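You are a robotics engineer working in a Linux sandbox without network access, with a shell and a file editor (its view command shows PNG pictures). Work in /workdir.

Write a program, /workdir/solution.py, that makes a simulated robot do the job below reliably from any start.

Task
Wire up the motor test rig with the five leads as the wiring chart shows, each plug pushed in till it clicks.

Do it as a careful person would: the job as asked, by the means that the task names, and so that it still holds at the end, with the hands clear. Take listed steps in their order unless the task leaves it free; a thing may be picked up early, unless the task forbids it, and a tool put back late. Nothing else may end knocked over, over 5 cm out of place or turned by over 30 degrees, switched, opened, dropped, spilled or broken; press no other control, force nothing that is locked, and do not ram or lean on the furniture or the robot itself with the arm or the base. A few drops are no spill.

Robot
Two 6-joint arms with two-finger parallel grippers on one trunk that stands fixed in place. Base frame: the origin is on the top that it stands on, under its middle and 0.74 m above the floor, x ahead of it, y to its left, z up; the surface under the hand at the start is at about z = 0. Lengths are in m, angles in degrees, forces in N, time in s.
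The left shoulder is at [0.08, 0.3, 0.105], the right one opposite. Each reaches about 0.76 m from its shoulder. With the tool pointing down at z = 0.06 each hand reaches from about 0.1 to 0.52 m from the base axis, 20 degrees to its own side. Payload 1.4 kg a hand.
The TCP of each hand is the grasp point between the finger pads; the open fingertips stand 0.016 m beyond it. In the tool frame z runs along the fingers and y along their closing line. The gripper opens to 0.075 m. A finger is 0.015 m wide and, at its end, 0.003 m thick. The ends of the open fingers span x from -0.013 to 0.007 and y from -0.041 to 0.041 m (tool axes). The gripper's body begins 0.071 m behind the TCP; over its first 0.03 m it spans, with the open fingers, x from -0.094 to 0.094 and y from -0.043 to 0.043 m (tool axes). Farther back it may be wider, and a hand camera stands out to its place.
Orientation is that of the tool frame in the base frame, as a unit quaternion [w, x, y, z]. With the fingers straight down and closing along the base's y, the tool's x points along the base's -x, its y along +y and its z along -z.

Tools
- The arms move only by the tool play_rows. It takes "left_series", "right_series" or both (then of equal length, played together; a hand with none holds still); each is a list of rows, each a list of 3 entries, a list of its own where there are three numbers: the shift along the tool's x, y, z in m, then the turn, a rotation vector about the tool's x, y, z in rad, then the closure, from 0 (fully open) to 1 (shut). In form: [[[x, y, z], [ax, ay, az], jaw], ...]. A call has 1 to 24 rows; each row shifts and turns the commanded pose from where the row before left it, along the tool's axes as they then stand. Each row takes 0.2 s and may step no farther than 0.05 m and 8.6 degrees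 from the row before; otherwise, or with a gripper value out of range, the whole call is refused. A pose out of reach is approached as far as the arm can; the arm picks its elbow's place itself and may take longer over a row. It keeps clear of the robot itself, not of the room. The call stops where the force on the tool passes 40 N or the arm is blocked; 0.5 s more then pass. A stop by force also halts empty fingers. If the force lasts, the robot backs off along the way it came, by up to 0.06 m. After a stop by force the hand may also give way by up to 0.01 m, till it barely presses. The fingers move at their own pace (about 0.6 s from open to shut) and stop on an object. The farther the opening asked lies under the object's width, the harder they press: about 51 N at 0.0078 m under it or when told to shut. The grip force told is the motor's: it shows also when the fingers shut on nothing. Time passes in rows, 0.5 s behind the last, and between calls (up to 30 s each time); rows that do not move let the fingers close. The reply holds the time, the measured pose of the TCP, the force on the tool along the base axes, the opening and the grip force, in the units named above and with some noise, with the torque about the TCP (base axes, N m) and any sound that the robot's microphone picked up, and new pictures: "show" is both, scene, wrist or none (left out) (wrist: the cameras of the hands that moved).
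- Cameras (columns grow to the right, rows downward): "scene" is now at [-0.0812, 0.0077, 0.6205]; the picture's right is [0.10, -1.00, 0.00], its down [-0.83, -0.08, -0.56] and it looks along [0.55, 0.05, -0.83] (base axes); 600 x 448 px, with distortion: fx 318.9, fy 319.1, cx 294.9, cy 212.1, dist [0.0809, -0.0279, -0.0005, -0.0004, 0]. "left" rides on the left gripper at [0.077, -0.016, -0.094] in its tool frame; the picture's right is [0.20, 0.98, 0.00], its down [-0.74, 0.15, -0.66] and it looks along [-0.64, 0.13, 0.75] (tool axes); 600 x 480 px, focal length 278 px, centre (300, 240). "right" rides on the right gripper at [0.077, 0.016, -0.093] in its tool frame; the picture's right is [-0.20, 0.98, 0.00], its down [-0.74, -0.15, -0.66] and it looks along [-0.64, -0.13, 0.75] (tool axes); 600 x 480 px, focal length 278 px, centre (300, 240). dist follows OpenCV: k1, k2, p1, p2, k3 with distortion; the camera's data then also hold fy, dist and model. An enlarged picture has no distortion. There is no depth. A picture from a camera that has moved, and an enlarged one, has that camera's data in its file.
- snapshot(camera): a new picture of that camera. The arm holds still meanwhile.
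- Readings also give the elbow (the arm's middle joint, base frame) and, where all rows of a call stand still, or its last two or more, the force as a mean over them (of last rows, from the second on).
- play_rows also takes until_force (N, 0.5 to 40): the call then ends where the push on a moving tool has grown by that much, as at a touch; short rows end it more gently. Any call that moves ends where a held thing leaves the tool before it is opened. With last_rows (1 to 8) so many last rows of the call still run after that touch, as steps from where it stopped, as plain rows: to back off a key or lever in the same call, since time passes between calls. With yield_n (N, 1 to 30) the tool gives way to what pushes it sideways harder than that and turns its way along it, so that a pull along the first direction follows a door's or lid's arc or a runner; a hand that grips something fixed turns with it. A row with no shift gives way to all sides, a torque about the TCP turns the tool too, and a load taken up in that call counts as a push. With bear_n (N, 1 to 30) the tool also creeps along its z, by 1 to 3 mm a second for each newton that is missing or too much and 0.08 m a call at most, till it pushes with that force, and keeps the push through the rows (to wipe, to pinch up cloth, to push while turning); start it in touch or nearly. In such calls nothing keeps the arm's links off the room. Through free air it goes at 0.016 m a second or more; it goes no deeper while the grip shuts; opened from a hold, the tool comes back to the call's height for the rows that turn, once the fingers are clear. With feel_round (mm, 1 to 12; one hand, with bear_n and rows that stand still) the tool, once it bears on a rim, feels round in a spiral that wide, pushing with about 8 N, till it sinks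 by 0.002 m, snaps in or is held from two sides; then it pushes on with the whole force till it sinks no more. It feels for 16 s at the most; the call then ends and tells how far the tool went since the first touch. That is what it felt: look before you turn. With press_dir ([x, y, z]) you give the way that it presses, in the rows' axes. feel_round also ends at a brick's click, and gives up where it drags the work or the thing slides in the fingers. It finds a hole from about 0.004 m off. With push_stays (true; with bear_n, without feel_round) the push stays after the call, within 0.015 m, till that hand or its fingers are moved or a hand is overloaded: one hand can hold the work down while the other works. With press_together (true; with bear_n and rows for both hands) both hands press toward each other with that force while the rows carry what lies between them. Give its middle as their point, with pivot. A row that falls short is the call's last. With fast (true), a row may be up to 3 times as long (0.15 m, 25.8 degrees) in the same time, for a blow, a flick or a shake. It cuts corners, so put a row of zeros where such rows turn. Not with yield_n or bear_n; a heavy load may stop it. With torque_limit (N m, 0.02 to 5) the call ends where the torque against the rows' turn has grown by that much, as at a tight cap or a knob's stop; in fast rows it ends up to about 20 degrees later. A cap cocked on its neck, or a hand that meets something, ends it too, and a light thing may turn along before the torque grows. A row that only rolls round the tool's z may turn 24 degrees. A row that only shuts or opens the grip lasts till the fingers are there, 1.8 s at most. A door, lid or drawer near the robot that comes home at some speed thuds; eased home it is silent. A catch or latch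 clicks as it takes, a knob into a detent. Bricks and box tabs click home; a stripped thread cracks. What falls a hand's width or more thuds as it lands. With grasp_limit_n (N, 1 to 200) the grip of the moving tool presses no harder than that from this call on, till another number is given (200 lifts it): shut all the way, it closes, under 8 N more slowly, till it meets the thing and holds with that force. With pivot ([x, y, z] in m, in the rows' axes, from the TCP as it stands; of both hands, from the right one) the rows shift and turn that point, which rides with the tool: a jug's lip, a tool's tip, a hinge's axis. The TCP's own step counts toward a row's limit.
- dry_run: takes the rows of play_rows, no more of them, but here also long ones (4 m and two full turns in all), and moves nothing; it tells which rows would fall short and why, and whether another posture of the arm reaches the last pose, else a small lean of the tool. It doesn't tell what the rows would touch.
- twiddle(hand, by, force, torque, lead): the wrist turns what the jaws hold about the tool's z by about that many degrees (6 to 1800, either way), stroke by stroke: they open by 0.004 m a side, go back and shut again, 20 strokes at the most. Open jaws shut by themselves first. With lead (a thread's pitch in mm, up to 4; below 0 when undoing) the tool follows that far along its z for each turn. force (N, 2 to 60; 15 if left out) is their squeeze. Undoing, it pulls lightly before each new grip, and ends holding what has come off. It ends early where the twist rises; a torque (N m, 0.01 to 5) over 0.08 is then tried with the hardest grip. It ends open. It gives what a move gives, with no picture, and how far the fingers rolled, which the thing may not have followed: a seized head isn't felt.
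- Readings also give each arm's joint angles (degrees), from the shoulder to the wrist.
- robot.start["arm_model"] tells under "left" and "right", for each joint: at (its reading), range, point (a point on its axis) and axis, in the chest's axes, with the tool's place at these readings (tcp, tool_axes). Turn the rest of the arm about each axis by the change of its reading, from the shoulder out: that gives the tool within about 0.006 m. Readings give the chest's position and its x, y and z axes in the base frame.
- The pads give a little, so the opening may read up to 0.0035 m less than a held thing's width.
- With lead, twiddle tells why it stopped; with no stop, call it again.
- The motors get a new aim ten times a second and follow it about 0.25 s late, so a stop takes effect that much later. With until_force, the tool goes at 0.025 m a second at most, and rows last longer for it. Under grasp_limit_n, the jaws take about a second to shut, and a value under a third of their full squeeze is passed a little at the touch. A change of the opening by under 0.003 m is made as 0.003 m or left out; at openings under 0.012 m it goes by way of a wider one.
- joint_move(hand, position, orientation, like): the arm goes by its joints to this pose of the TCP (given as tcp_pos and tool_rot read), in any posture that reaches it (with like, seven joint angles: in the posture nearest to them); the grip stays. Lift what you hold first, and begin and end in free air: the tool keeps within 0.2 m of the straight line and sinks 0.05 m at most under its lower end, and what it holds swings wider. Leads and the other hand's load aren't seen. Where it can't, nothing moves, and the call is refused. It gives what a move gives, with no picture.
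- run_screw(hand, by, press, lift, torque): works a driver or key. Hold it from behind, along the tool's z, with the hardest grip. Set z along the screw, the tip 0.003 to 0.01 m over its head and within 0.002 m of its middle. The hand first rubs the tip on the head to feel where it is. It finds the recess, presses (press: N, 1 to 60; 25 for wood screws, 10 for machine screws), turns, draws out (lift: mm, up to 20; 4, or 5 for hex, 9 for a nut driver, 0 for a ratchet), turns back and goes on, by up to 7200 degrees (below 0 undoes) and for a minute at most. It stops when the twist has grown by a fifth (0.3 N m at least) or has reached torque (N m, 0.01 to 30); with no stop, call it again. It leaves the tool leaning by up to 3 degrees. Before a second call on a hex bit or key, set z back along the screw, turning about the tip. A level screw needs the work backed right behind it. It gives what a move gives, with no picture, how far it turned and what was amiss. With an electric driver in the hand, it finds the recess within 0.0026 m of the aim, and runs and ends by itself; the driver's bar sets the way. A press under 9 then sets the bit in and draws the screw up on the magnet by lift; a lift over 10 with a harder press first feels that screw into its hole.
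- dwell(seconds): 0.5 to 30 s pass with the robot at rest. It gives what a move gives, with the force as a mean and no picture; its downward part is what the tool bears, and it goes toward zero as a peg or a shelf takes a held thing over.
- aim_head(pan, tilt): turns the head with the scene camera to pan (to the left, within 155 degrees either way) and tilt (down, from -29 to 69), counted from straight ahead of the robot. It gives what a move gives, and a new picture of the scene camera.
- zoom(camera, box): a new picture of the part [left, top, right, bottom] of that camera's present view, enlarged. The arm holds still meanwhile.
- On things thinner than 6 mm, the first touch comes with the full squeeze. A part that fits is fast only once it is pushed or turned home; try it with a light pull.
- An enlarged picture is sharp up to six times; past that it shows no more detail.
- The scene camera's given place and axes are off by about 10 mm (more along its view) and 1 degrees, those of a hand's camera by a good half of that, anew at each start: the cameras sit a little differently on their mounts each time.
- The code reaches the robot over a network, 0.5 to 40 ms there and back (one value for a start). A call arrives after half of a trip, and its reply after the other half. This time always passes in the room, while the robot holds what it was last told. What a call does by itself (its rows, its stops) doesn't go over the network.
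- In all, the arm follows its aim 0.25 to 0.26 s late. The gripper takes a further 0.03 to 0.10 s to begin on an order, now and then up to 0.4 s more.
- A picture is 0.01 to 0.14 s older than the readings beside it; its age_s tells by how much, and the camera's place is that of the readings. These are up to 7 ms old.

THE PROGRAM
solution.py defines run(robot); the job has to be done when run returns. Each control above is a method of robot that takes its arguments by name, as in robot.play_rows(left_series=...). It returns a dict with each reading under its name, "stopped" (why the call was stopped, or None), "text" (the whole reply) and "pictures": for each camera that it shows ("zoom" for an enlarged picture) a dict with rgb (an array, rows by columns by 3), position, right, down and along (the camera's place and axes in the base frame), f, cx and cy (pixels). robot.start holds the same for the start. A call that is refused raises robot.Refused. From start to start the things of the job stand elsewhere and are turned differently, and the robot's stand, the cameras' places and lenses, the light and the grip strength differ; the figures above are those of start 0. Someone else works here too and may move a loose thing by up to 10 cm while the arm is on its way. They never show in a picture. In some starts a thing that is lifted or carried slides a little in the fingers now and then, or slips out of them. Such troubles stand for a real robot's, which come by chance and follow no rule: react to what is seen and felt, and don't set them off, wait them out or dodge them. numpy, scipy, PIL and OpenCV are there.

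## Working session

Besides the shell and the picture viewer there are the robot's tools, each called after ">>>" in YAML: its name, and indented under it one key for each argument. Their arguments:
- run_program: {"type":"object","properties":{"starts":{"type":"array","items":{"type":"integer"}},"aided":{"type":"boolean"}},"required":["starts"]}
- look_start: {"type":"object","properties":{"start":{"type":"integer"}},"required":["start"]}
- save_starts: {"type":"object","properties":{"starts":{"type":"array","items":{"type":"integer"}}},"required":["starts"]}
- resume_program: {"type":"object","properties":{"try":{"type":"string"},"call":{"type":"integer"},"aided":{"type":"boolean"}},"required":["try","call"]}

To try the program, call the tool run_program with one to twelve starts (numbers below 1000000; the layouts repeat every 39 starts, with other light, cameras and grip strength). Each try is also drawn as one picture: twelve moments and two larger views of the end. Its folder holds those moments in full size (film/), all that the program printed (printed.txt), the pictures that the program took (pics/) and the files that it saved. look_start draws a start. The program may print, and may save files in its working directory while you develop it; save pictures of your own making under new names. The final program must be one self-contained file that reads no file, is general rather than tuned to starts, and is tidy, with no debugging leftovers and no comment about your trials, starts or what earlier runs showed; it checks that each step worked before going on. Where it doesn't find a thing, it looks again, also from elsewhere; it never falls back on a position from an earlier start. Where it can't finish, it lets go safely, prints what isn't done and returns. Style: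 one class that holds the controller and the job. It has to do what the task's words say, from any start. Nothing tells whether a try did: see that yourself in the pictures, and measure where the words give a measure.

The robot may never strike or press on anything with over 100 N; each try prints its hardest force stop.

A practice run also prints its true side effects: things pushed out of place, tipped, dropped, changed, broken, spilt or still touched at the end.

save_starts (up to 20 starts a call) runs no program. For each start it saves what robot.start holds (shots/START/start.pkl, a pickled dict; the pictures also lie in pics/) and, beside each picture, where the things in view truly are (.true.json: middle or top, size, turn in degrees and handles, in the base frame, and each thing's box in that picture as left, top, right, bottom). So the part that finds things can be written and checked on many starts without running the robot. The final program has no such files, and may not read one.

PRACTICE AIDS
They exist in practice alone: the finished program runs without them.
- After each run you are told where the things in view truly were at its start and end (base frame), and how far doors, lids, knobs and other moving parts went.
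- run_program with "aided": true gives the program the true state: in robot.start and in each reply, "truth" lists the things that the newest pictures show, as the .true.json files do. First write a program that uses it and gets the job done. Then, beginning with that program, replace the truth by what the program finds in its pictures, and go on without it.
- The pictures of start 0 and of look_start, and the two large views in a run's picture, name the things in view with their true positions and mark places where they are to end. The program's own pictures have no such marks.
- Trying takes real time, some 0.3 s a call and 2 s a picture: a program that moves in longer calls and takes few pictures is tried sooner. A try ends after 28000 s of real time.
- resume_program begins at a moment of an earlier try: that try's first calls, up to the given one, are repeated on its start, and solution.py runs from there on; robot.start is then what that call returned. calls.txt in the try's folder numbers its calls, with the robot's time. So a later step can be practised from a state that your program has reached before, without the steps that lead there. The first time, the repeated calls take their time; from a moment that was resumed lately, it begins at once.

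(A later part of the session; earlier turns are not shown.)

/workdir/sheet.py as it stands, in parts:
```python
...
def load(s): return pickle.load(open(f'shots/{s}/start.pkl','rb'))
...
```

```bash
cd /workdir/runs/004_start0; ls . pics; head -60 printed.txt; cat calls.txt; cat > /workdir/mont.py <<'E'
import sys,numpy as np
from PIL import Image
def mont(files,out,cols=2,scale=1.0):
    ims=[Image.open(f).convert('RGB') if isinstance(f,str) else Image.fromarray(f) for f in files]
    ims=[i.resize((int(i.width*scale),int(i.height*scale)),Image.LANCZOS) for i in ims] if scale!=1 else ims
    w=max(i.width for i in ims);h=max(i.height for i in ims);rows=(len(ims)+cols-1)//cols
    M=Image.new('RGB',(w*cols,h*rows))
    for k,i in enumerate(ims): M.paste(i,(k%cols*w,k//cols*h))
    M.save(out)
if __name__=='__main__':
    mont(sys.argv[4:],sys.argv[1],int(sys.argv[2]),float(sys.argv[3]))
E
python3 /workdir/mont.py /workdir/tmp/a.png 2 1 $(ls pics/*zoom*.png | head -4)
```

```text
.:
calls.txt
film
film.png
log.pkl
pics
printed.txt
solution.py

pics:
000_left.json
000_left.png
000_right.json
000_right.png
000_scene.json
000_scene.png
001_zoom.json
001_zoom.png
002_zoom.json
002_zoom.png
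003_zoom.json
003_zoom.png
004_zoom.json
004_zoom.png
005_left.json
005_left.png
006_zoom.json
006_zoom.png
007_left.json
007_left.png
007_scene.json
007_scene.png
008_zoom.json
008_zoom.png
009_left.json
009_left.png
010_zoom.json
010_zoom.png
012_right.json
012_right.png
012_scene.json
012_scene.png
013_zoom.json
013_zoom.png
014_right.json
014_right.png
/workdir/runs/004_start0 ['Refused', 'start']
## 1 zoom 0.79
5.99 times; it has an f, cx and cy of its own
## 2 zoom 0.44
5.99 times; it has an f, cx and cy of its own
## 3 zoom 0.45
5.99 times; it has an f, cx and cy of its own
## 4 zoom 0.41
5.97 times; it has an f, cx and cy of its own
## 5 play_rows 0.94
time: 1.3
left_tcp_pos: [0.3513, 0.1975, 0.0665]
left_tool_rot: [0.059, 0.018, 0.998, -0.004]
left_wrist_force: [1.9, -0.8, -0.2]
left_torque: [0.06, 0.01, -0.01]
left_grip_width: 0.075
left_finger_force: 0.0
left_joint angles: [18.0, 12.4, 0.0, 103.4, 57.6, 91.6, 16.0]
left_elbow: [0.1331, 0.276, 0.3629]
right_tcp_pos: [0.3982, -0.2951, 0.1223]
right_tool_rot: [-0.01, 0.002, 1.0, 0.004]
right_wrist_force: [0.4, -0.1, -0.6]
right_torque: [0.03, -0.01, 0.02]
right_grip_width: 0.075
right_finger_force: 0.1
right_joint angles: [0.5, 25.9, 0.0, 73.5, 81.7, 89.4, 0.7]
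right_elbow: [0.1961, -0.299, 0.342]
left joints allow a turn about the tool's z of: [140.0, -100.0]
chest position: [0.0001, -0.0001, 0.105]
chest axes: [[1.0, 0.0, 0.0], [0.0, 1.0, 0.0], [0.0, 0.0, 1.0]]
head pan, tilt: [5.6, 56.3]
left err [-8.7 -2.5 -3.5] [-0.28  3.23 -2.1 ] [1.9, -0.8, -0.2] None 1.3
## 6 zoom 0.38
3.00 times; it has an f, cx and cy of its own
## 7 play_rows 2.06
time: 2.8
left_tcp_pos: [0.3712, 0.0392, 0.0608]
left_tool_rot: [0.13, 0.008, 0.991, -0.012]
left_wrist_force: [-1.8, 1.3, -0.6]
left_torque: [0.02, 0.01, 0.0]
left_grip_width: 0.075
left_finger_force: 0.0
left_joint angles: [39.6, 26.5, 0.0, 85.6, 55.3, 98.3, 37.7]
left_elbow: [0.166, 0.2119, 0.341]
right_tcp_pos: [0.3982, -0.2951, 0.1223]
right_tool_rot: [-0.01, 0.002, 1.0, 0.004]
right_wrist_force: [0.4, 0.1, 0.3]
right_torque: [-0.04, 0.0, -0.03]
right_grip_width: 0.075
right_finger_force: 0.0
right_joint angles: [0.5, 25.9, 0.0, 73.5, 81.7, 89.4, 0.7]
right_elbow: [0.1961, -0.299, 0.342]
left joints allow a turn about the tool's z of: [160.0, -80.0]
chest position: [0.0001, -0.0001, 0.105]
chest axes: [[1.0, 0.0, 0.0], [0.0, 1.0, 0.0], [0.0, 0.0, 1.0]]
head pan, tilt: [5.6, 56.3]
left err [ 1.2 -0.8  0.8] [-1.24  0.05 -1.09] [-1.8, 1.3, -0.6] None 2.8
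## 8 zoom 0.44
2.00 times; it has an f, cx and cy of its own
## 9 play_rows 1.18
1 0.1 s zoom
2 0.1 s zoom
3 0.1 s zoom
4 0.1 s zoom
5 1.3 s play_rows
6 1.3 s zoom
7 2.8 s play_rows
8 2.9 s zoom
9 4.0 s play_rows
10 4.0 s zoom
11 5.9 s play_rows
12 7.4 s play_rows
13 7.5 s zoom
14 8.8 s play_rows
15 10.5 s play_rows
```

View /workdir/tmp/a.png

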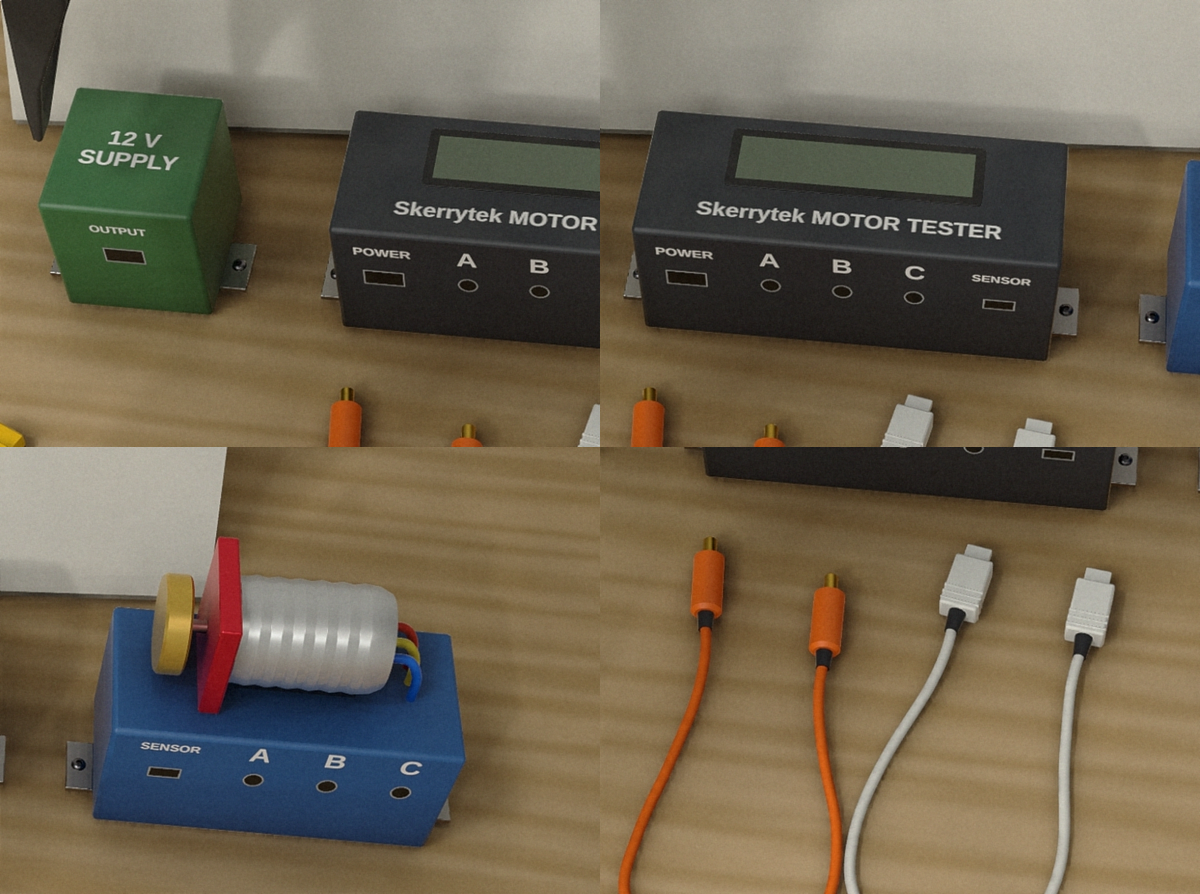

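```bash
cd /workdir/runs/004_start0/pics; python3 /workdir/mont.py /workdir/tmp/a.png 3 1 005_left.png 006_zoom.png 007_left.png 008_zoom.png 007_scene.png 010_zoom.png 012_right.png 013_zoom.png 012_scene.png; cat 001_zoom.json; echo; cat 008_zoom.json; echo; cat 007_left.json
```

```text
{"position": [-0.0812, 0.0077, 0.6205], "right": [0.0972, -0.9953, 0.0], "down": [-0.8276, -0.0808, -0.5555], "along": [0.5529, 0.054, -0.8315], "f": 1909.9, "cx": 566.7, "cy": 429.5, "age_s": 0.037}
{"position": [0.272, 0.0256, 0.1297], "right": [-0.1791, 0.981, -0.0736], "down": [0.5462, 0.1614, 0.8219], "along": [0.8183, 0.107, -0.5648], "f": 556.9, "cx": 300.0, "cy": 320.0, "age_s": 0.018}
{"position": [0.2724, 0.0261, 0.1298], "right": [-0.176, 0.9815, -0.0753], "down": [0.5467, 0.1611, 0.8217], "along": [0.8186, 0.1033, -0.565], "f": 278.4, "cx": 300.0, "cy": 240.0, "age_s": 0.035}
```

View /workdir/tmp/a.png

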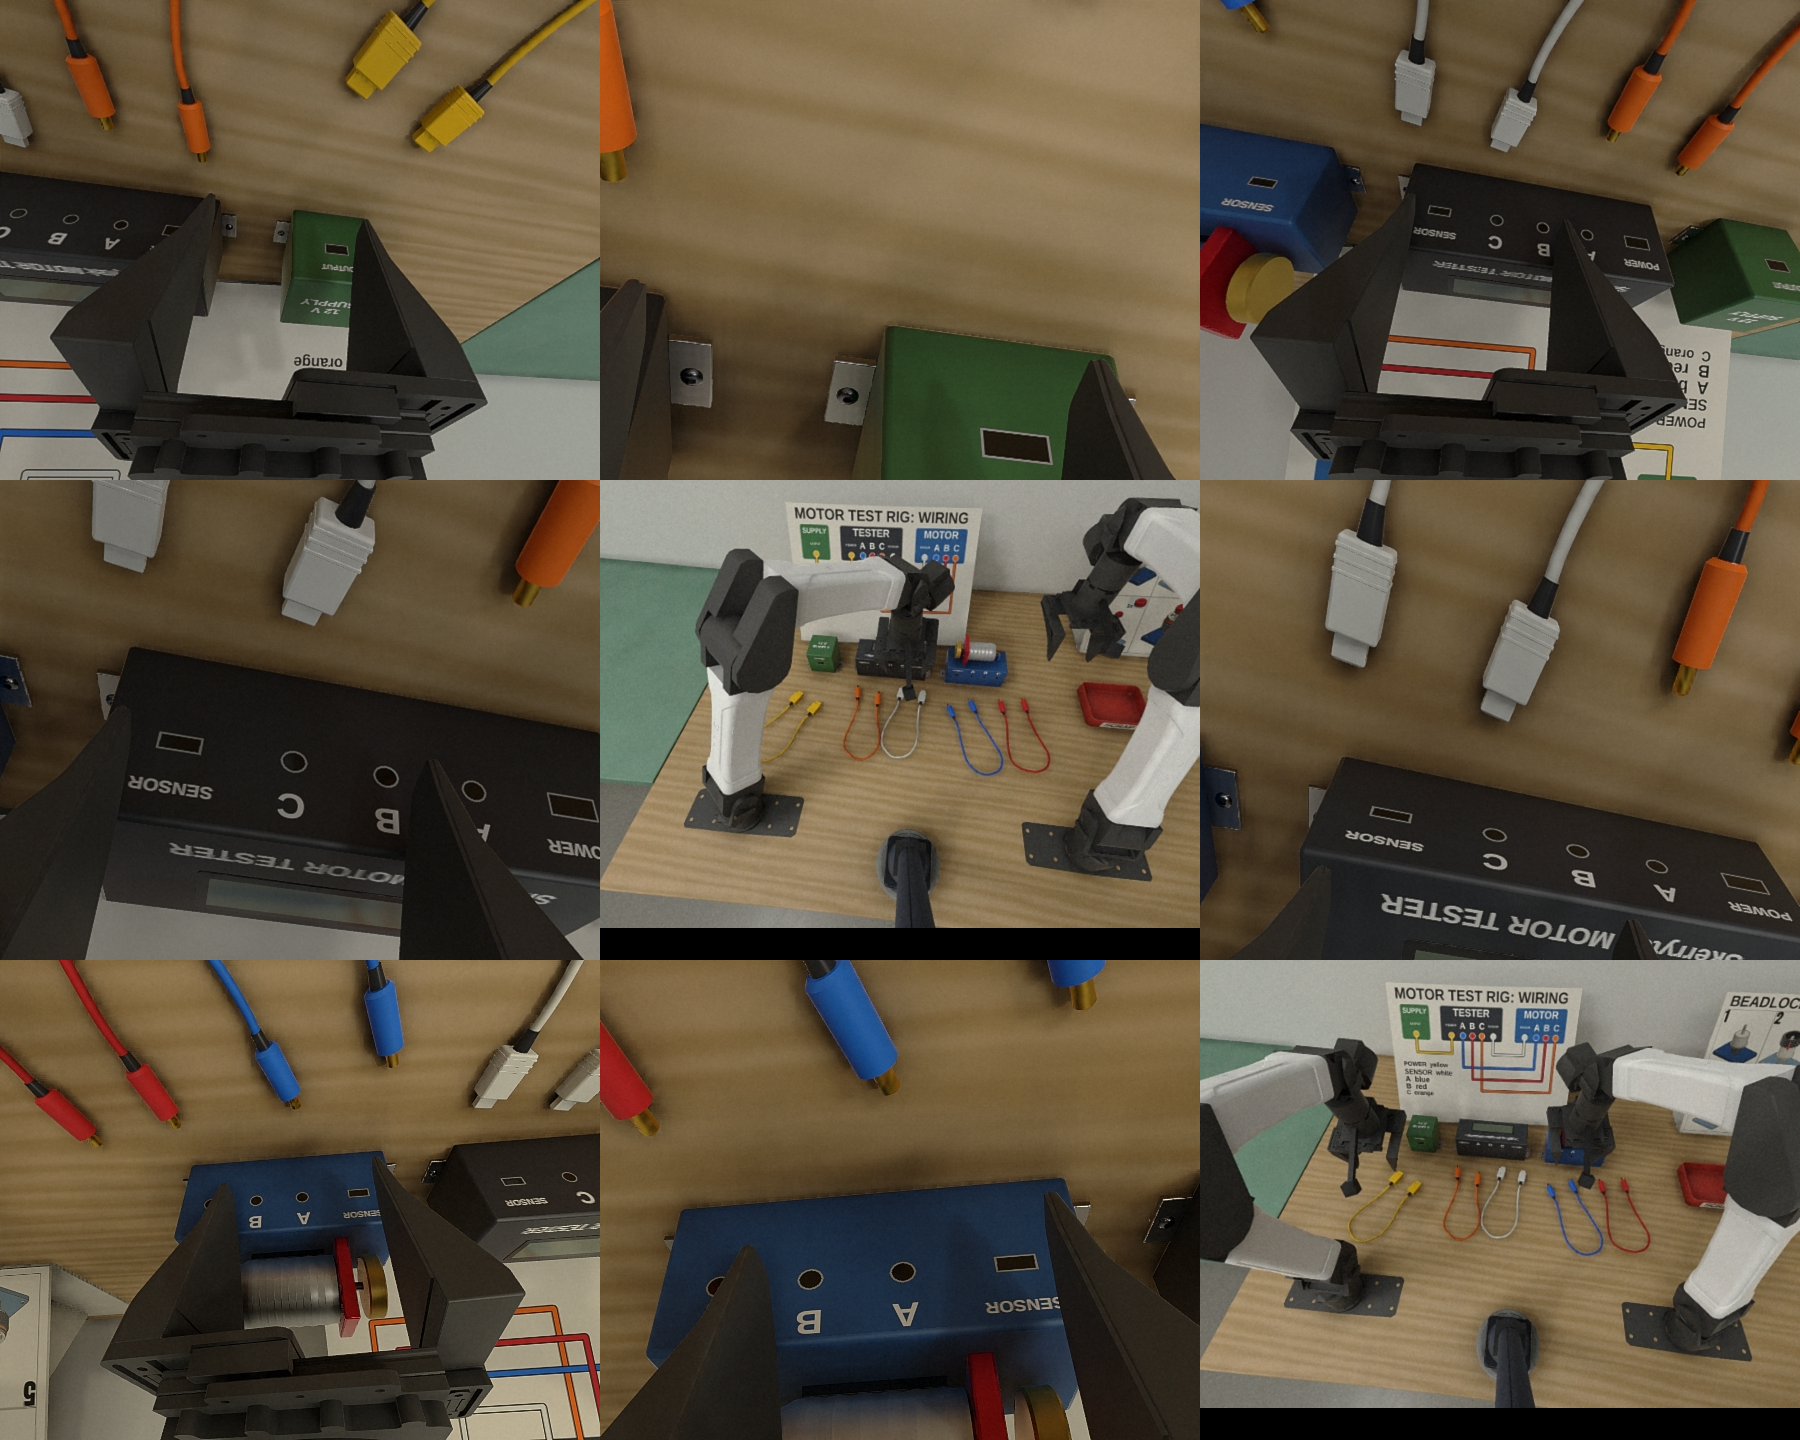

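```bash
cd /workdir; cat > geo.py <<'E'
import numpy as np, json, pickle, cv2
from PIL import Image
from scipy.spatial.transform import Rotation as Rot
def loadpic(path):
    d=json.load(open(path+'.json')); d={k:(np.array(v) if isinstance(v,list) else v) for k,v in d.items()}
    d['rgb']=np.array(Image.open(path+'.png').convert('RGB')); return d
def ray(c,u,v):
    d=c['right']*(u-c['cx'])/c['f']+c['down']*(v-c['cy'])/c['f']+c['along']; return d
def hit(c,u,v,p0=(0,0,0),n=(0,0,1)):
    d=ray(c,u,v); n=np.array(n,float); t=(np.array(p0)-c['position'])@n/(d@n); return c['position']+t*d
E
python3 - <<'E'
from geo import *
np.set_printoptions(precision=1,suppress=True)
P='runs/004_start0/pics/'
def face(c,a,b,pts):
    A=hit(c,*a);B=hit(c,*b);e=(B-A)/np.linalg.norm(B-A);n=np.cross(e,[0,0,1])
    print('A',A*1000,'B',B*1000,'len',np.linalg.norm(B-A)*1000,'yaw',np.degrees(np.arctan2(e[0],-e[1])))
    for k,p in pts.items():
        X=hit(c,*p,A,n); print(k,X*1000,'u %.1f'%((X-A)@e*1000))
c=loadpic(P+'002_zoom')
face(c,(45,325),(447,360),dict(P=(87,278),A=(171,286),B=(242,292),C=(314,298),S=(399,305),tl=(32,229),tr=(460,264)))
c=loadpic(P+'001_zoom')
face(c,(70,302),(211,313),dict(O=(124,256),tl=(40,207),tr=(190,216)))
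c=loadpic(P+'003_zoom')
face(c,(94,370),(423,399),dict(S=(164,325),A=(253,333),B=(327,339),C=(401,346),tl=(105,281),tr=(465,312)))
E
```

```text
A [373.3 143.5   0. ] B [371.6 -19.6   0. ] len 163.0723389536986 yaw -0.5814154416815177
P [373.1 123.6  33.4] u 19.9
A [372.7  90.5  32.9] u 53.0
B [372.5  62.7  32.9] u 80.8
C [372.2  34.6  33. ] u 108.9
S [371.8   1.6  33.2] u 141.9
tl [373.3 142.5  60.7] u 1.0
tr [371.6 -19.7  61.3] u 163.2
A [374.1 256.3   0. ] B [374.1 197.7   0. ] len 58.52152026933886 yaw 0.04716638317988327
O [374.1 227.3  33.3] u 29.0
tl [374.1 254.8  59.7] u 1.5
tr [374.1 196.3  61.1] u 60.0
A [371.4 -67.6   0. ] B [ 369.9 -197.1    0. ] len 129.48508667781772 yaw -0.6591005553392818
S [371.1 -90.1  33.1] u 22.5
A [ 370.7 -124.    32.9] u 56.4
B [ 370.4 -152.    33.2] u 84.4
C [ 370.1 -180.    32.8] u 112.4
tl [371.4 -64.4  56.8] u -3.2
tr [ 369.9 -197.2   56.6] u 129.6
```

```bash
cd /workdir; cat > dev.py <<'E'
import numpy as np, pickle, time, os
from scipy.spatial.transform import Rotation as Rot
np.set_printoptions(precision=2,suppress=True,linewidth=200)
def q2R(q): return Rot.from_quat([q[1],q[2],q[3],q[0]]).as_matrix()
DOWN=np.diag([-1.,1,-1])
def orient(yaw,pitch):
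    return Rot.from_euler('z',yaw,degrees=True).as_matrix()@Rot.from_euler('y',-pitch,degrees=True).as_matrix()@DOWN
class X:
    def __init__(s,robot):
        s.r=robot; s.log=[]; s.last=robot.start
        s.cmd={h:(np.array(robot.start[h+'_tcp_pos']),q2R(robot.start[h+'_tool_rot'])) for h in('left','right')}
        s.jaw={'left':0,'right':0}
    def call(s,name,**k):
        o=getattr(s.r,name)(**k); s.log.append((name,k,o))
        if 'left_tcp_pos' in o: s.last=o
        known=('time:','left_','right_','chest','head','left joints','right joints')
        extra=[l for l in o['text'].split('\n') if not l.startswith(known) and 'times; it has' not in l]
        if extra: print('   #',len(s.log),extra)
        return o
    def pose(s,h): return np.array(s.last[h+'_tcp_pos']),q2R(s.last[h+'_tool_rot'])
    def move(s,h,p,R,jaw=None,step=0.04,hold=0,**k):
        p0,R0=s.cmd[h]; p=np.array(p,float)
        if jaw is not None: s.jaw[h]=jaw
        rv=Rot.from_matrix(R0.T@R).as_rotvec()
        n=max(1,int(np.ceil(max(np.linalg.norm(p-p0)/step,np.linalg.norm(rv)/0.14))))
        rows=[];Rc=R0
        for i in range(n):
            rows.append([list(Rc.T@(p-p0)/n),list(rv/n),s.jaw[h]]); Rc=Rc@Rot.from_rotvec(rv/n).as_matrix()
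        rows+=[[[0,0,0],[0,0,0],s.jaw[h]]]*hold
        o=s.call('play_rows',**{h+'_series':rows},**k); s.cmd[h]=(p,R)
        print(len(s.log),h,'cmd',p*1000,'err',np.round((np.array(o[h+'_tcp_pos'])-p)*1000,1),np.round(np.degrees(Rot.from_matrix(q2R(o[h+'_tool_rot'])@R.T).as_rotvec()),2),'F',o[h+'_wrist_force'],'w',o[h+'_grip_width'],o[h+'_finger_force'],o['stopped'],o['time'])
        return o
    def settle(s,h,p,R,n=2,**k):
        p=np.array(p,float)
        for i in range(n):
            pm,Rm=s.pose(h); pc,Rc=s.cmd[h]
            s.move(h,pc+p-pm,R@Rm.T@Rc,**k)
            print('    true err',(s.pose(h)[0]-p)*1000,np.degrees(Rot.from_matrix(s.pose(h)[1]@R.T).as_rotvec()))
    def save(s): pickle.dump(s.log,open('log.pkl','wb'))
E
cat > solution.py <<'E'
import sys; sys.path.insert(0,'/workdir')
from dev import *
def run(robot):
    x=X(robot); h='left'
    T=robot.start['truth']; print(T if not isinstance(T,list) else T[:2])
    R=orient(3,15)
    x.move(h,[0.325,0.093,0.06],R,show='wrist')
    x.call('zoom',camera=h,box=[180,130,400,306])
    x.move(h,[0.325,0.093,0.06],R,jaw=1,show='wrist')
    x.call('zoom',camera=h,box=[240,160,340,240])
    x.move(h,[0.325,0.093,0.06],R,jaw=0.6,show='wrist')
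    x.call('zoom',camera=h,box=[220,150,360,262])
    p=np.array([0.32,0.093,0.035])
    x.move(h,p,R); x.settle(h,p,R,3)
    x.call('snapshot',camera=h)
    x.call('zoom',camera='scene',box=[230,170,330,245])
    p=np.array([0.32,0.093,0.019])
    x.settle(h,p,R,2)
    x.call('snapshot',camera=h)
    x.call('zoom',camera=h,box=[220,130,360,242])
    x.move(h,*x.cmd[h],jaw=1,show='wrist')
    x.call('zoom',camera=h,box=[220,130,360,242])
    p=np.array([0.325,0.08,0.05]);R=orient(0,15)
    x.move(h,p,R,show='wrist')
    x.call('zoom',camera=h,box=[220,130,360,242])
    p=np.array([0.34,0.04,0.044])
    x.move(h,p,R); x.settle(h,p,R,3)
    x.call('snapshot',camera=h)
    x.call('zoom',camera=h,box=[220,130,360,242])
    x.call('zoom',camera=h,box=[140,100,440,340])
    x.call('zoom',camera='scene',box=[230,150,380,262])
    for d in [(0,1,0)]*6+[(0,-1,0)]*8+[(0,0,1)]*6+[(0,0,-1)]*8+[(-1,0,0)]*6+[(1,0,0)]*8:
        pm=x.pose(h)[0]
        x.move(h,x.cmd[h][0]+np.array(d)*0.001,x.cmd[h][1]); print('     moved',(x.pose(h)[0]-pm)*1000, x.last['left_joint angles'])
        x.call('zoom',camera=h,box=[140,100,440,340])
    x.save()
E
```

```text
(no output)
```

>>> run_program:
  starts: [0]
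  aided: true

```text
start 0: the program ran to its end; ended at 45 s after 112 calls; force stops 0; side effects: rig orange lead b is still touched; picture: runs/005_start0/film.png
truly, at the start (base frame, m): yellow lead middle [0.213, 0.294, 0.003]; yellow plug middle [0.311, 0.276, 0.006], turned -115.0 degrees; yellow plug middle [0.288, 0.229, 0.006], turned -115.0 degrees; orange lead middle [0.239, 0.114, 0.003]; orange plug middle [0.341, 0.141, 0.006], turned -83.0 degrees; orange plug middle [0.328, 0.093, 0.006], turned -87.0 degrees; white lead middle [0.252, 0.032, 0.003]; white plug middle [0.35, 0.04, 0.005], turned -101.0 degrees; white plug middle [0.344, -0.008, 0.005], turned -98.0 degrees; blue lead middle [0.233, -0.132, 0.003]; blue plug middle [0.314, -0.073, 0.006], turned -68.0 degrees; blue plug middle [0.333, -0.121, 0.006], turned -68.0 degrees; red lead middle [0.248, -0.228, 0.003]; red plug middle [0.339, -0.187, 0.006], turned -80.0 degrees; red plug middle [0.347, -0.238, 0.006], turned -80.0 degrees; scrap tray middle [0.357, -0.42, 0.015], turned -90.0 degrees
truly, at the end (base frame, m): yellow lead middle [0.213, 0.294, 0.003]; yellow plug middle [0.311, 0.276, 0.006], turned -115.0 degrees; yellow plug middle [0.288, 0.229, 0.006], turned -115.0 degrees; orange lead middle [0.248, 0.075, 0.01]; orange plug middle [0.341, 0.142, 0.006], turned -71.0 degrees; orange plug middle [0.344, 0.033, 0.027], turned -89.0 degrees; white lead middle [0.252, 0.032, 0.003]; white plug middle [0.35, 0.04, 0.005], turned -101.0 degrees; white plug middle [0.344, -0.008, 0.005], turned -98.0 degrees; blue lead middle [0.233, -0.132, 0.003]; blue plug middle [0.314, -0.073, 0.006], turned -68.0 degrees; blue plug middle [0.333,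 -0.121, 0.006], turned -68.0 degrees; red lead middle [0.248, -0.228, 0.003]; red plug middle [0.339, -0.187, 0.006], turned -80.0 degrees; red plug middle [0.347, -0.238, 0.006], turned -80.0 degrees; scrap tray middle [0.357, -0.42, 0.015], turned -90.0 degrees
oved [ 0.2 -0.5 -0.1] [43.3, 23.6, 0.0, 93.1, 52.1, 100.1, 42.6]
87 left cmd [339.3  34.   38.7] err [ 1.3 -0.7  7.2] [-0.57 -0.1  -0.08] F [1.1, 0.5, 1.3] w 0.0105 51.0 None 35.9
     moved [-0.9 -1.1  0.1] [43.5, 23.6, 0.0, 93.1, 52.1, 100.1, 42.7]
89 left cmd [338.3  34.   38.7] err [ 2.1 -1.   7.1] [-0.68 -0.1  -0.09] F [0.2, -0.1, 0.9] w 0.0105 51.0 None 36.7
     moved [-0.2 -0.3 -0.1] [43.5, 23.6, 0.0, 93.1, 52.1, 100.1, 42.8]
91 left cmd [337.3  34.   38.7] err [ 1.9 -1.4  6.5] [-0.57 -0.1  -0.08] F [1.0, -0.3, 0.8] w 0.0105 51.0 None 37.4
     moved [-1.2 -0.4 -0.6] [43.7, 23.6, 0.0, 93.3, 52.0, 100.1, 43.0]
93 left cmd [336.3  34.   38.7] err [ 0.9 -0.7  4.7] [-0.45  0.26 -0.06] F [1.9, -0.8, 0.5] w 0.0105 51.4 None 38.1
     moved [-2.   0.7 -1.8] [43.8, 23.6, 0.0, 93.7, 52.0, 100.1, 43.1]
95 left cmd [335.3  34.   38.7] err [ 1.8 -0.7  4.7] [-0.45  0.26 -0.06] F [0.5, 0.5, 0.1] w 0.0105 51.2 None 38.9
     moved [-0.1  0.   0. ] [43.8, 23.6, 0.0, 93.7, 52.0, 100.1, 43.1]
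97 left cmd [336.3  34.   38.7] err [ 0.7 -0.7  4.6] [-0.45  0.26 -0.06] F [0.0, -0.9, -0.2] w 0.0105 50.6 None 39.6
     moved [-0.1  0.  -0.1] [43.8, 23.6, 0.0, 93.7, 52.0, 100.1, 43.1]
99 left cmd [337.3  34.   38.7] err [-0.3 -0.7  4.5] [-0.45  0.26 -0.06] F [0.6, 0.2, 0.3] w 0.0105 51.1 None 40.4
     moved [ 0.   0.  -0.1] [43.8, 23.6, 0.0, 93.7, 52.0, 100.1, 43.1]
101 left cmd [338.3  34.   38.7] err [-1.1 -0.5  4.4] [-0.45  0.26 -0.06] F [0.5, -0.1, 0.5] w 0.0105 51.0 None 41.1
     moved [ 0.2  0.2 -0.1] [43.8, 23.6, 0.0, 93.7, 52.0, 100.1, 43.1]
103 left cmd [339.3  34.   38.7] err [-1.8 -0.2  4.3] [-0.36  0.26  0.07] F [-0.1, -0.3, 0.5] w 0.0105 51.5 None 41.8
     moved [ 0.3  0.3 -0.1] [43.7, 23.6, 0.0, 93.7, 52.0, 100.1, 43.1]
105 left cmd [340.3  34.   38.7] err [-2.6  0.1  4.2] [-0.36  0.26  0.07] F [-0.8, 1.0, 0.0] w 0.0105 51.6 None 42.6
     moved [ 0.2  0.3 -0.1] [43.7, 23.6, 0.0, 93.7, 52.0, 100.1, 43.1]
107 left cmd [341.3  34.   38.7] err [-3.4  0.2  4.1] [-0.36  0.26  0.07] F [-0.7, 1.0, -0.2] w 0.0105 51.2 None 43.3
     moved [ 0.2  0.1 -0.1] [43.7, 23.6, 0.0, 93.7, 52.0, 100.1, 43.0]
109 left cmd [342.3  34.   38.7] err [-4.   0.5  4.1] [-0.36  0.26  0.07] F [-0.8, 1.6, -0.1] w 0.0105 51.4 None 44.0
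     moved [0.4 0.3 0. ] [43.6, 23.7, 0.0, 93.7, 52.0, 100.1, 43.0]
111 left cmd [343.3  34.   38.7] err [-5.   0.9  2.1] [-0.14  0.6   0.21] F [-1.2, 1.1, 0.6] w 0.0105 51.1 None 44.8
     moved [ 0.   0.4 -2. ] [43.6, 24.0, 0.0, 93.7, 52.0, 100.1, 43.0]
```

```bash
cd /workdir/runs/005_start0; head -95 printed.txt | cut -c1-220; ls pics/*.png | head -20;  cd pics; python3 /workdir/mont.py /workdir/tmp/a.png 4 0.8 $(ls *.png | sed -n 4,19p)
```

```text
[{'name': 'yellow lead', 'centre': [0.213, 0.294, 0.003], 'corners': [[0.158, 0.295, 0.002], [0.268, 0.239, 0.006], [0.29, 0.286, 0.006], [0.186, 0.341, 0.002]], 'top_z': 0.006}, {'name': 'yellow plug', 'centre': [0.311,
1 left cmd [325.  93.  60.] err [-3.7 -1.2  0.9] [-0.39  1.55 -2.12] F [1.0, -0.5, 0.2] w 0.075 0.0 None 1.8
3 left cmd [325.  93.  60.] err [-0.4 -1.8  0.2] [-0.46  0.62 -0.52] F [0.7, -0.5, 0.5] w 0.0 35.5 None 2.9
5 left cmd [325.  93.  60.] err [-0.3 -1.8  0.2] [-0.46  0.62 -0.52] F [1.3, -1.0, 0.9] w 0.03 0.1 None 3.9
7 left cmd [320.  93.  35.] err [-4.   2.   2.9] [-0.02  1.22 -0.46] F [0.7, 0.2, -0.3] w 0.03 0.2 None 4.6
8 left cmd [324.   91.   32.1] err [ 1.  -1.1  5.8] [-0.97 -0.02 -0.36] F [-0.1, 1.5, 0.9] w 0.03 0.1 None 5.3
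    true err [ 5.  -3.1  2.9] [-0.95 -1.24  0.11]
9 left cmd [319.   94.1  29.2] err [ 5.3 -4.2  7. ] [-1.51 -1.13  0.04] F [-0.1, 0.9, 0.5] w 0.03 0.0 None 6.0
    true err [ 4.3 -3.1  1.2] [-0.53 -1.11  0.39]
10 left cmd [314.7  97.2  28. ] err [ 6.5 -5.   6.3] [-1.47 -1.52  0.3 ] F [0.3, 0.4, -0.2] w 0.03 0.1 None 6.8
    true err [ 1.2 -0.8 -0.7] [ 0.05 -0.4   0.24]
   # 11 ['taken']
13 left cmd [313.5  98.   12.7] err [ 0.1 -0.3  6.7] [-0.18 -0.4   0.48] F [-0.5, -0.3, 1.8] w 0.03 0.0 None 7.5
    true err [-6.4  4.7  0.4] [1.29 1.12 0.18]
14 left cmd [319.9  93.3  12.3] err [-0.   0.6  6.8] [-0.04 -0.33  0.75] F [-0.4, 0.4, 0.2] w 0.03 0.0 None 8.2
    true err [-0.1  0.9  0.1] [0.15 0.06 0.26]
   # 15 ['taken']
17 left cmd [319.9  93.3  12.3] err [ 1.6 -0.6  6.8] [-0.23 -0.79  0.49] F [-0.8, 0.2, 1.2] w 0.0105 51.2 None 9.2
19 left cmd [325.  80.  50.] err [ 2.4 -0.1  0.1] [-0.25 -0.76  1.01] F [-0.4, 0.6, 0.2] w 0.0105 51.0 None 10.3
21 left cmd [340.  40.  44.] err [0.  2.4 2.8] [-0.52 -0.51 -0.42] F [-1.0, 1.2, -0.8] w 0.0105 50.9 None 11.2
22 left cmd [340.   37.6  41.2] err [-0.6  3.2  3. ] [-0.41 -0.33 -0.4 ] F [-1.6, 2.6, -1.0] w 0.0105 51.1 None 12.0
    true err [-0.6  0.8  0.2] [0.11 0.18 0.01]
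23 left cmd [340.6  36.8  41. ] err [-1.3  4.   3.3] [-0.31 -0.04 -0.27] F [-1.3, 2.1, -0.3] w 0.0105 51.4 None 12.8
    true err [-0.7  0.8  0.3] [0.1  0.3  0.13]
24 left cmd [341.3  36.   40.7] err [-1.3  4.   3.4] [-0.23  0.14 -0.03] F [-2.0, 2.0, -0.3] w 0.0105 50.7 None 13.5
    true err [0.  0.  0.1] [0.08 0.18 0.24]
   # 25 ['taken']
29 left cmd [341.3  37.   40.7] err [-1.3  3.   3.4] [-0.32  0.14 -0.16] F [-1.2, 0.8, -1.0] w 0.0105 50.7 None 14.3
     moved [0. 0. 0.] [42.9, 23.0, 0.0, 94.3, 51.8, 100.1, 42.1]
31 left cmd [341.3  38.   40.7] err [-1.2  2.1  3.4] [-0.34  0.14 -0.05] F [-0.7, 0.8, -0.1] w 0.0105 51.0 None 15.0
     moved [0.1 0.1 0. ] [42.9, 23.0, 0.0, 94.3, 51.8, 100.1, 42.1]
33 left cmd [341.3  39.   40.7] err [-0.9  1.4  3.4] [-0.34  0.14 -0.05] F [-0.1, 0.4, 0.8] w 0.0105 50.8 None 15.8
     moved [0.3 0.3 0. ] [42.8, 23.0, 0.0, 94.3, 51.8, 100.1, 42.1]
35 left cmd [341.3  40.   40.7] err [-0.6  0.8  3.4] [-0.35  0.14  0.07] F [0.1, 0.0, -0.5] w 0.0105 50.7 None 16.5
     moved [0.3 0.4 0. ] [42.7, 23.0, 0.0, 94.4, 51.8, 100.1, 42.1]
37 left cmd [341.3  41.   40.7] err [-0.7 -0.2  3.4] [-0.35  0.14  0.07] F [0.4, -0.6, -0.6] w 0.0105 50.8 None 17.2
     moved [-0.1  0.   0. ] [42.7, 23.0, 0.0, 94.4, 51.8, 100.1, 42.1]
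39 left cmd [341.3  42.   40.7] err [-0.3 -0.7  3.3] [-0.35  0.14  0.07] F [-0.4, -1.3, 0.5] w 0.0105 51.0 None 18.0
     moved [ 0.4  0.5 -0.1] [42.6, 23.0, 0.0, 94.4, 51.8, 100.0, 42.0]
41 left cmd [341.3  41.   40.7] err [-0.5 -0.   3.3] [-0.35  0.14  0.07] F [0.5, -0.1, 0.2] w 0.0105 51.0 None 18.7
     moved [-0.2 -0.3  0. ] [42.7, 23.0, 0.0, 94.4, 51.7, 100.0, 42.0]
43 left cmd [341.3  40.   40.7] err [-0.8  0.6  3.2] [-0.34  0.14 -0.05] F [-0.2, 0.7, 0.0] w 0.0105 51.7 None 19.5
     moved [-0.3 -0.4 -0.1] [42.8, 23.0, 0.0, 94.4, 51.7, 100.1, 42.1]
45 left cmd [341.3  39.   40.7] err [-1.   1.4  3.2] [-0.34  0.14 -0.05] F [-0.7, 0.1, 0.2] w 0.0105 50.7 None 20.2
     moved [-0.2 -0.2  0. ] [42.8, 23.0, 0.0, 94.4, 51.7, 100.1, 42.1]
47 left cmd [341.3  38.   40.7] err [-1.1  2.3  3.2] [-0.34  0.14 -0.05] F [0.4, 0.2, 0.1] w 0.0105 51.2 None 20.9
     moved [-0.1 -0.1  0. ] [42.8, 23.0, 0.0, 94.4, 51.7, 100.1, 42.1]
49 left cmd [341.3  37.   40.7] err [-1.3  3.1  3.3] [-0.32  0.14 -0.16] F [-1.2, 0.3, 0.3] w 0.0105 50.8 None 21.7
     moved [-0.2 -0.2  0.1] [42.9, 23.0, 0.0, 94.3, 51.8, 100.1, 42.1]
51 left cmd [341.3  36.   40.7] err [-1.3  4.   3.3] [-0.32  0.14 -0.16] F [-1.5, 1.7, 0.0] w 0.0105 51.1 None 22.4
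     moved [ 0.  -0.1  0. ] [42.9, 23.0, 0.0, 94.3, 51.8, 100.1, 42.1]
53 left cmd [341.3  35.   40.7] err [-1.5  4.7  1.7] [-0.1   0.37 -0.13] F [-0.8, 1.6, 0.1] w 0.0105 50.6 None 23.1
     moved [-0.2 -0.3 -1.6] [42.9, 23.3, 0.0, 94.3, 51.8, 100.1, 42.1]
55 left cmd [341.3  34.   40.7] err [-2.3  4.9  1.4] [-0.18  0.37 -0.37] F [-2.0, 1.6, -0.8] w 0.0105 51.0 None 23.9
     moved [-0.8 -0.8 -0.3] [43.1, 23.4, 0.0, 94.2, 51.8, 100.1, 42.1]
57 left cmd [341.3  34.   41.7] err [-0.9  3.7  1.9] [-0.31  0.14 -0.27] F [-1.6, 0.6, -0.5] w 0.0105 51.1 None 24.6
     moved [ 1.4 -1.2  1.5] [43.1, 23.4, 0.0, 93.9, 51.8, 100.1, 42.1]
59 left cmd [341.3  34.   42.7] err [-0.6  3.3  1.3] [-0.31  0.03 -0.27] F [-2.1, 1.8, -0.3] w 0.0105 50.7 None 25.4
     moved [ 0.3 -0.4  0.4] [43.1, 23.4, 0.0, 93.9, 51.8, 100.1, 42.1]
61 left cmd [341.3  34.   43.7] err [0.3 2.4 2.1] [-0.54 -0.1  -0.3 ] F [-1.5, 2.3, -0.5] w 0.0105 51.2 None 26.1
     moved [ 0.9 -0.9  1.8] [43.1, 23.4, 0.0, 93.5, 51.9, 100.1, 42.1]
63 left cmd [341.3  34.   44.7] err [0.2 2.2 2.3] [-0.54 -0.1  -0.3 ] F [-1.2, 1.1, 0.0] w 0.0105 50.8 None 26.9
     moved [-0.1 -0.2  1.2] [43.1, 23.4, 0.0, 93.2, 52.3, 100.1, 42.1]
65 left cmd [341.3  34.   45.7] err [-0.   2.3  1.3] [-0.42 -0.1  -0.29] F [-0.9, 1.2, -0.3] w 0.0105 50.8 None 27.6
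     moved [-0.2  0.1  0. ] [43.1, 23.4, 0.0, 93.2, 52.3, 100.1, 42.1]
67 left cmd [341.3  34.   46.7] err [-0.2  2.6  0.8] [-0.42  0.03 -0.29] F [-1.5, 2.1, -0.2] w 0.0105 50.4 None 28.3
     moved [-0.2  0.3  0.5] [43.1, 23.4, 0.0, 93.0, 52.5, 100.1, 42.1]
69 left cmd [341.3  34.   45.7] err [-0.3  2.6  1.8] [-0.42  0.03 -0.29] F [-1.4, 1.6, -0.1] w 0.0105 51.0 None 29.1
     moved [-0.1  0.   0. ] [43.1, 23.4, 0.0, 93.0, 52.6, 100.1, 42.1]
71 left cmd [341.3  34.   44.7] err [-0.3  2.5  2.8] [-0.42  0.03 -0.29] F [-1.4, 0.5, -0.4] w 0.0105 50.8 None 29.8
     moved [ 0.  -0.1  0. ] [43.1, 23.4, 0.0, 93.0, 52.6, 100.1, 42.1]
73 left cmd [341.3  34.   43.7] err [-0.3  2.5  3.8] [-0.42  0.03 -0.29] F [-0.4, 1.4, -0.2] w 0.0105 50.9 None 30.6
     moved [0. 0. 0.] [43.1, 23.4, 0.0, 93.0, 52.6, 100.1, 42.1]
75 left cmd [341.3  34.   42.7] err [-0.3  2.5  4.7] [-0.42  0.03 -0.29] F [-0.1, 1.2, -0.2] w 0.0105 50.7 None 31.3
     moved [ 0.   0.  -0.1] [43.1, 23.4, 0.0, 93.0, 52.5, 100.1, 42.1]
77 left cmd [341.3  34.   41.7] err [-0.3  2.4  5.6] [-0.42  0.03 -0.29] F [0.1, 1.0, -0.5] w 0.0105 50.3 None 32.0
     moved [ 0.  -0.1 -0.1] [43.1, 23.4, 0.0, 93.0, 52.5, 100.1, 42.1]
79 left cmd [341.3  34.   40.7] err [-0.3  2.3  6.6] [-0.42  0.03 -0.29] F [-0.7, 0.2, 0.9] w 0.0105 50.9 None 32.8
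     moved [ 0.  -0.1  0. ] [43.2, 23.4, 0.0, 93.0, 52.5, 100.1, 42.1]
81 left cmd [341.3  34.   39.7] err [0.2 1.7 7.5] [-0.54 -0.1  -0.3 ] F [0.0, 0.7, 0.7] w 0.0105 51.4 None 33.7
     moved [ 0.5 -0.6 -0.1] [43.2, 23.4, 0.0, 93.0, 52.3, 100.1, 42.2]
83 left cmd [341.3  34.   38.7] err [-0.   0.9  7.2] [-0.47  0.03  0.05] F [0.2, 1.0, 0.3] w 0.0105 51.5 None 34.5
     moved [-0.2 -0.8 -1.3] [43.3, 23.6, 0.0, 93.1, 52.3, 100.1, 42.6]
85 left cmd [340.3  34.   38.7] err [1.2 0.4 7.1] [-0.57 -0.1  -0.08] F [-1.0, 0.4, 0.6] w 0.0105 51.0 None 35.2
     moved [ 0.2 -0.5 -0.1] [43.3, 23.6, 0.0, 93.1, 52.1, 100.1, 42.6]
87 left cmd [339.3  34.   38.7] err [ 1.3 -0.7  7.2] [-0.57 -0.1  -0.08] F [1.1, 0.5, 1.3] w 0.0105 51.0 None 35.9
     moved [-0.9 -1.1  0.1] [43.5, 23.6, 0.0, 93.1, 52.1, 100.1, 42.7]
89 left cmd [338.3  34.   38.7] err [ 2.1 -1.   7.1] [-0.68 -0.1  -0.09] F [0.2, -0.1, 0.9] w 0.0105 51.0 None 36.7
     moved [-0.2 -0.3 -0.1] [43.5, 23.6, 0.0, 93.1, 52.1, 100.1, 42.8]
91 left cmd [337.3  34.   38.7] err [ 1.9 -1.4  6.5] [-0.57 -0.1  -0.08] F [1.0, -0.3, 0.8] w 0.0105 51.0 None 37.4
     moved [-1.2 -0.4 -0.6] [43.7, 23.6, 0.0, 93.3, 52.0, 100.1, 43.0]
93 left cmd [336.3  34.   38.7] err [ 0.9 -0.7  4.7] [-0.45  0.26 -0.06] F [1.9, -0.8, 0.5] w 0.0105 51.4 None 38.1
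     moved [-2.   0.7 -1.8] [43.8, 23.6, 0.0, 93.7, 52.0, 100.1, 43.1]
95 left cmd [335.3  34.   38.7] err [ 1.8 -0.7  4.7] [-0.45  0.26 -0.06] F [0.5, 0.5, 0.1] w 0.0105 51.2 None 38.9
     moved [-0.1  0.   0. ] [43.8, 23.6, 0.0, 93.7, 52.0, 100.1, 43.1]
pics/000_left.png
pics/000_right.png
pics/000_scene.png
pics/001_left.png
pics/002_zoom.png
pics/003_left.png
pics/004_zoom.png
pics/005_left.png
pics/006_zoom.png
pics/012_left.png
pics/013_zoom.png
pics/016_left.png
pics/017_zoom.png
pics/018_left.png
pics/019_zoom.png
pics/020_left.png
pics/021_zoom.png
pics/027_left.png
pics/028_zoom.png
pics/029_zoom.png
```

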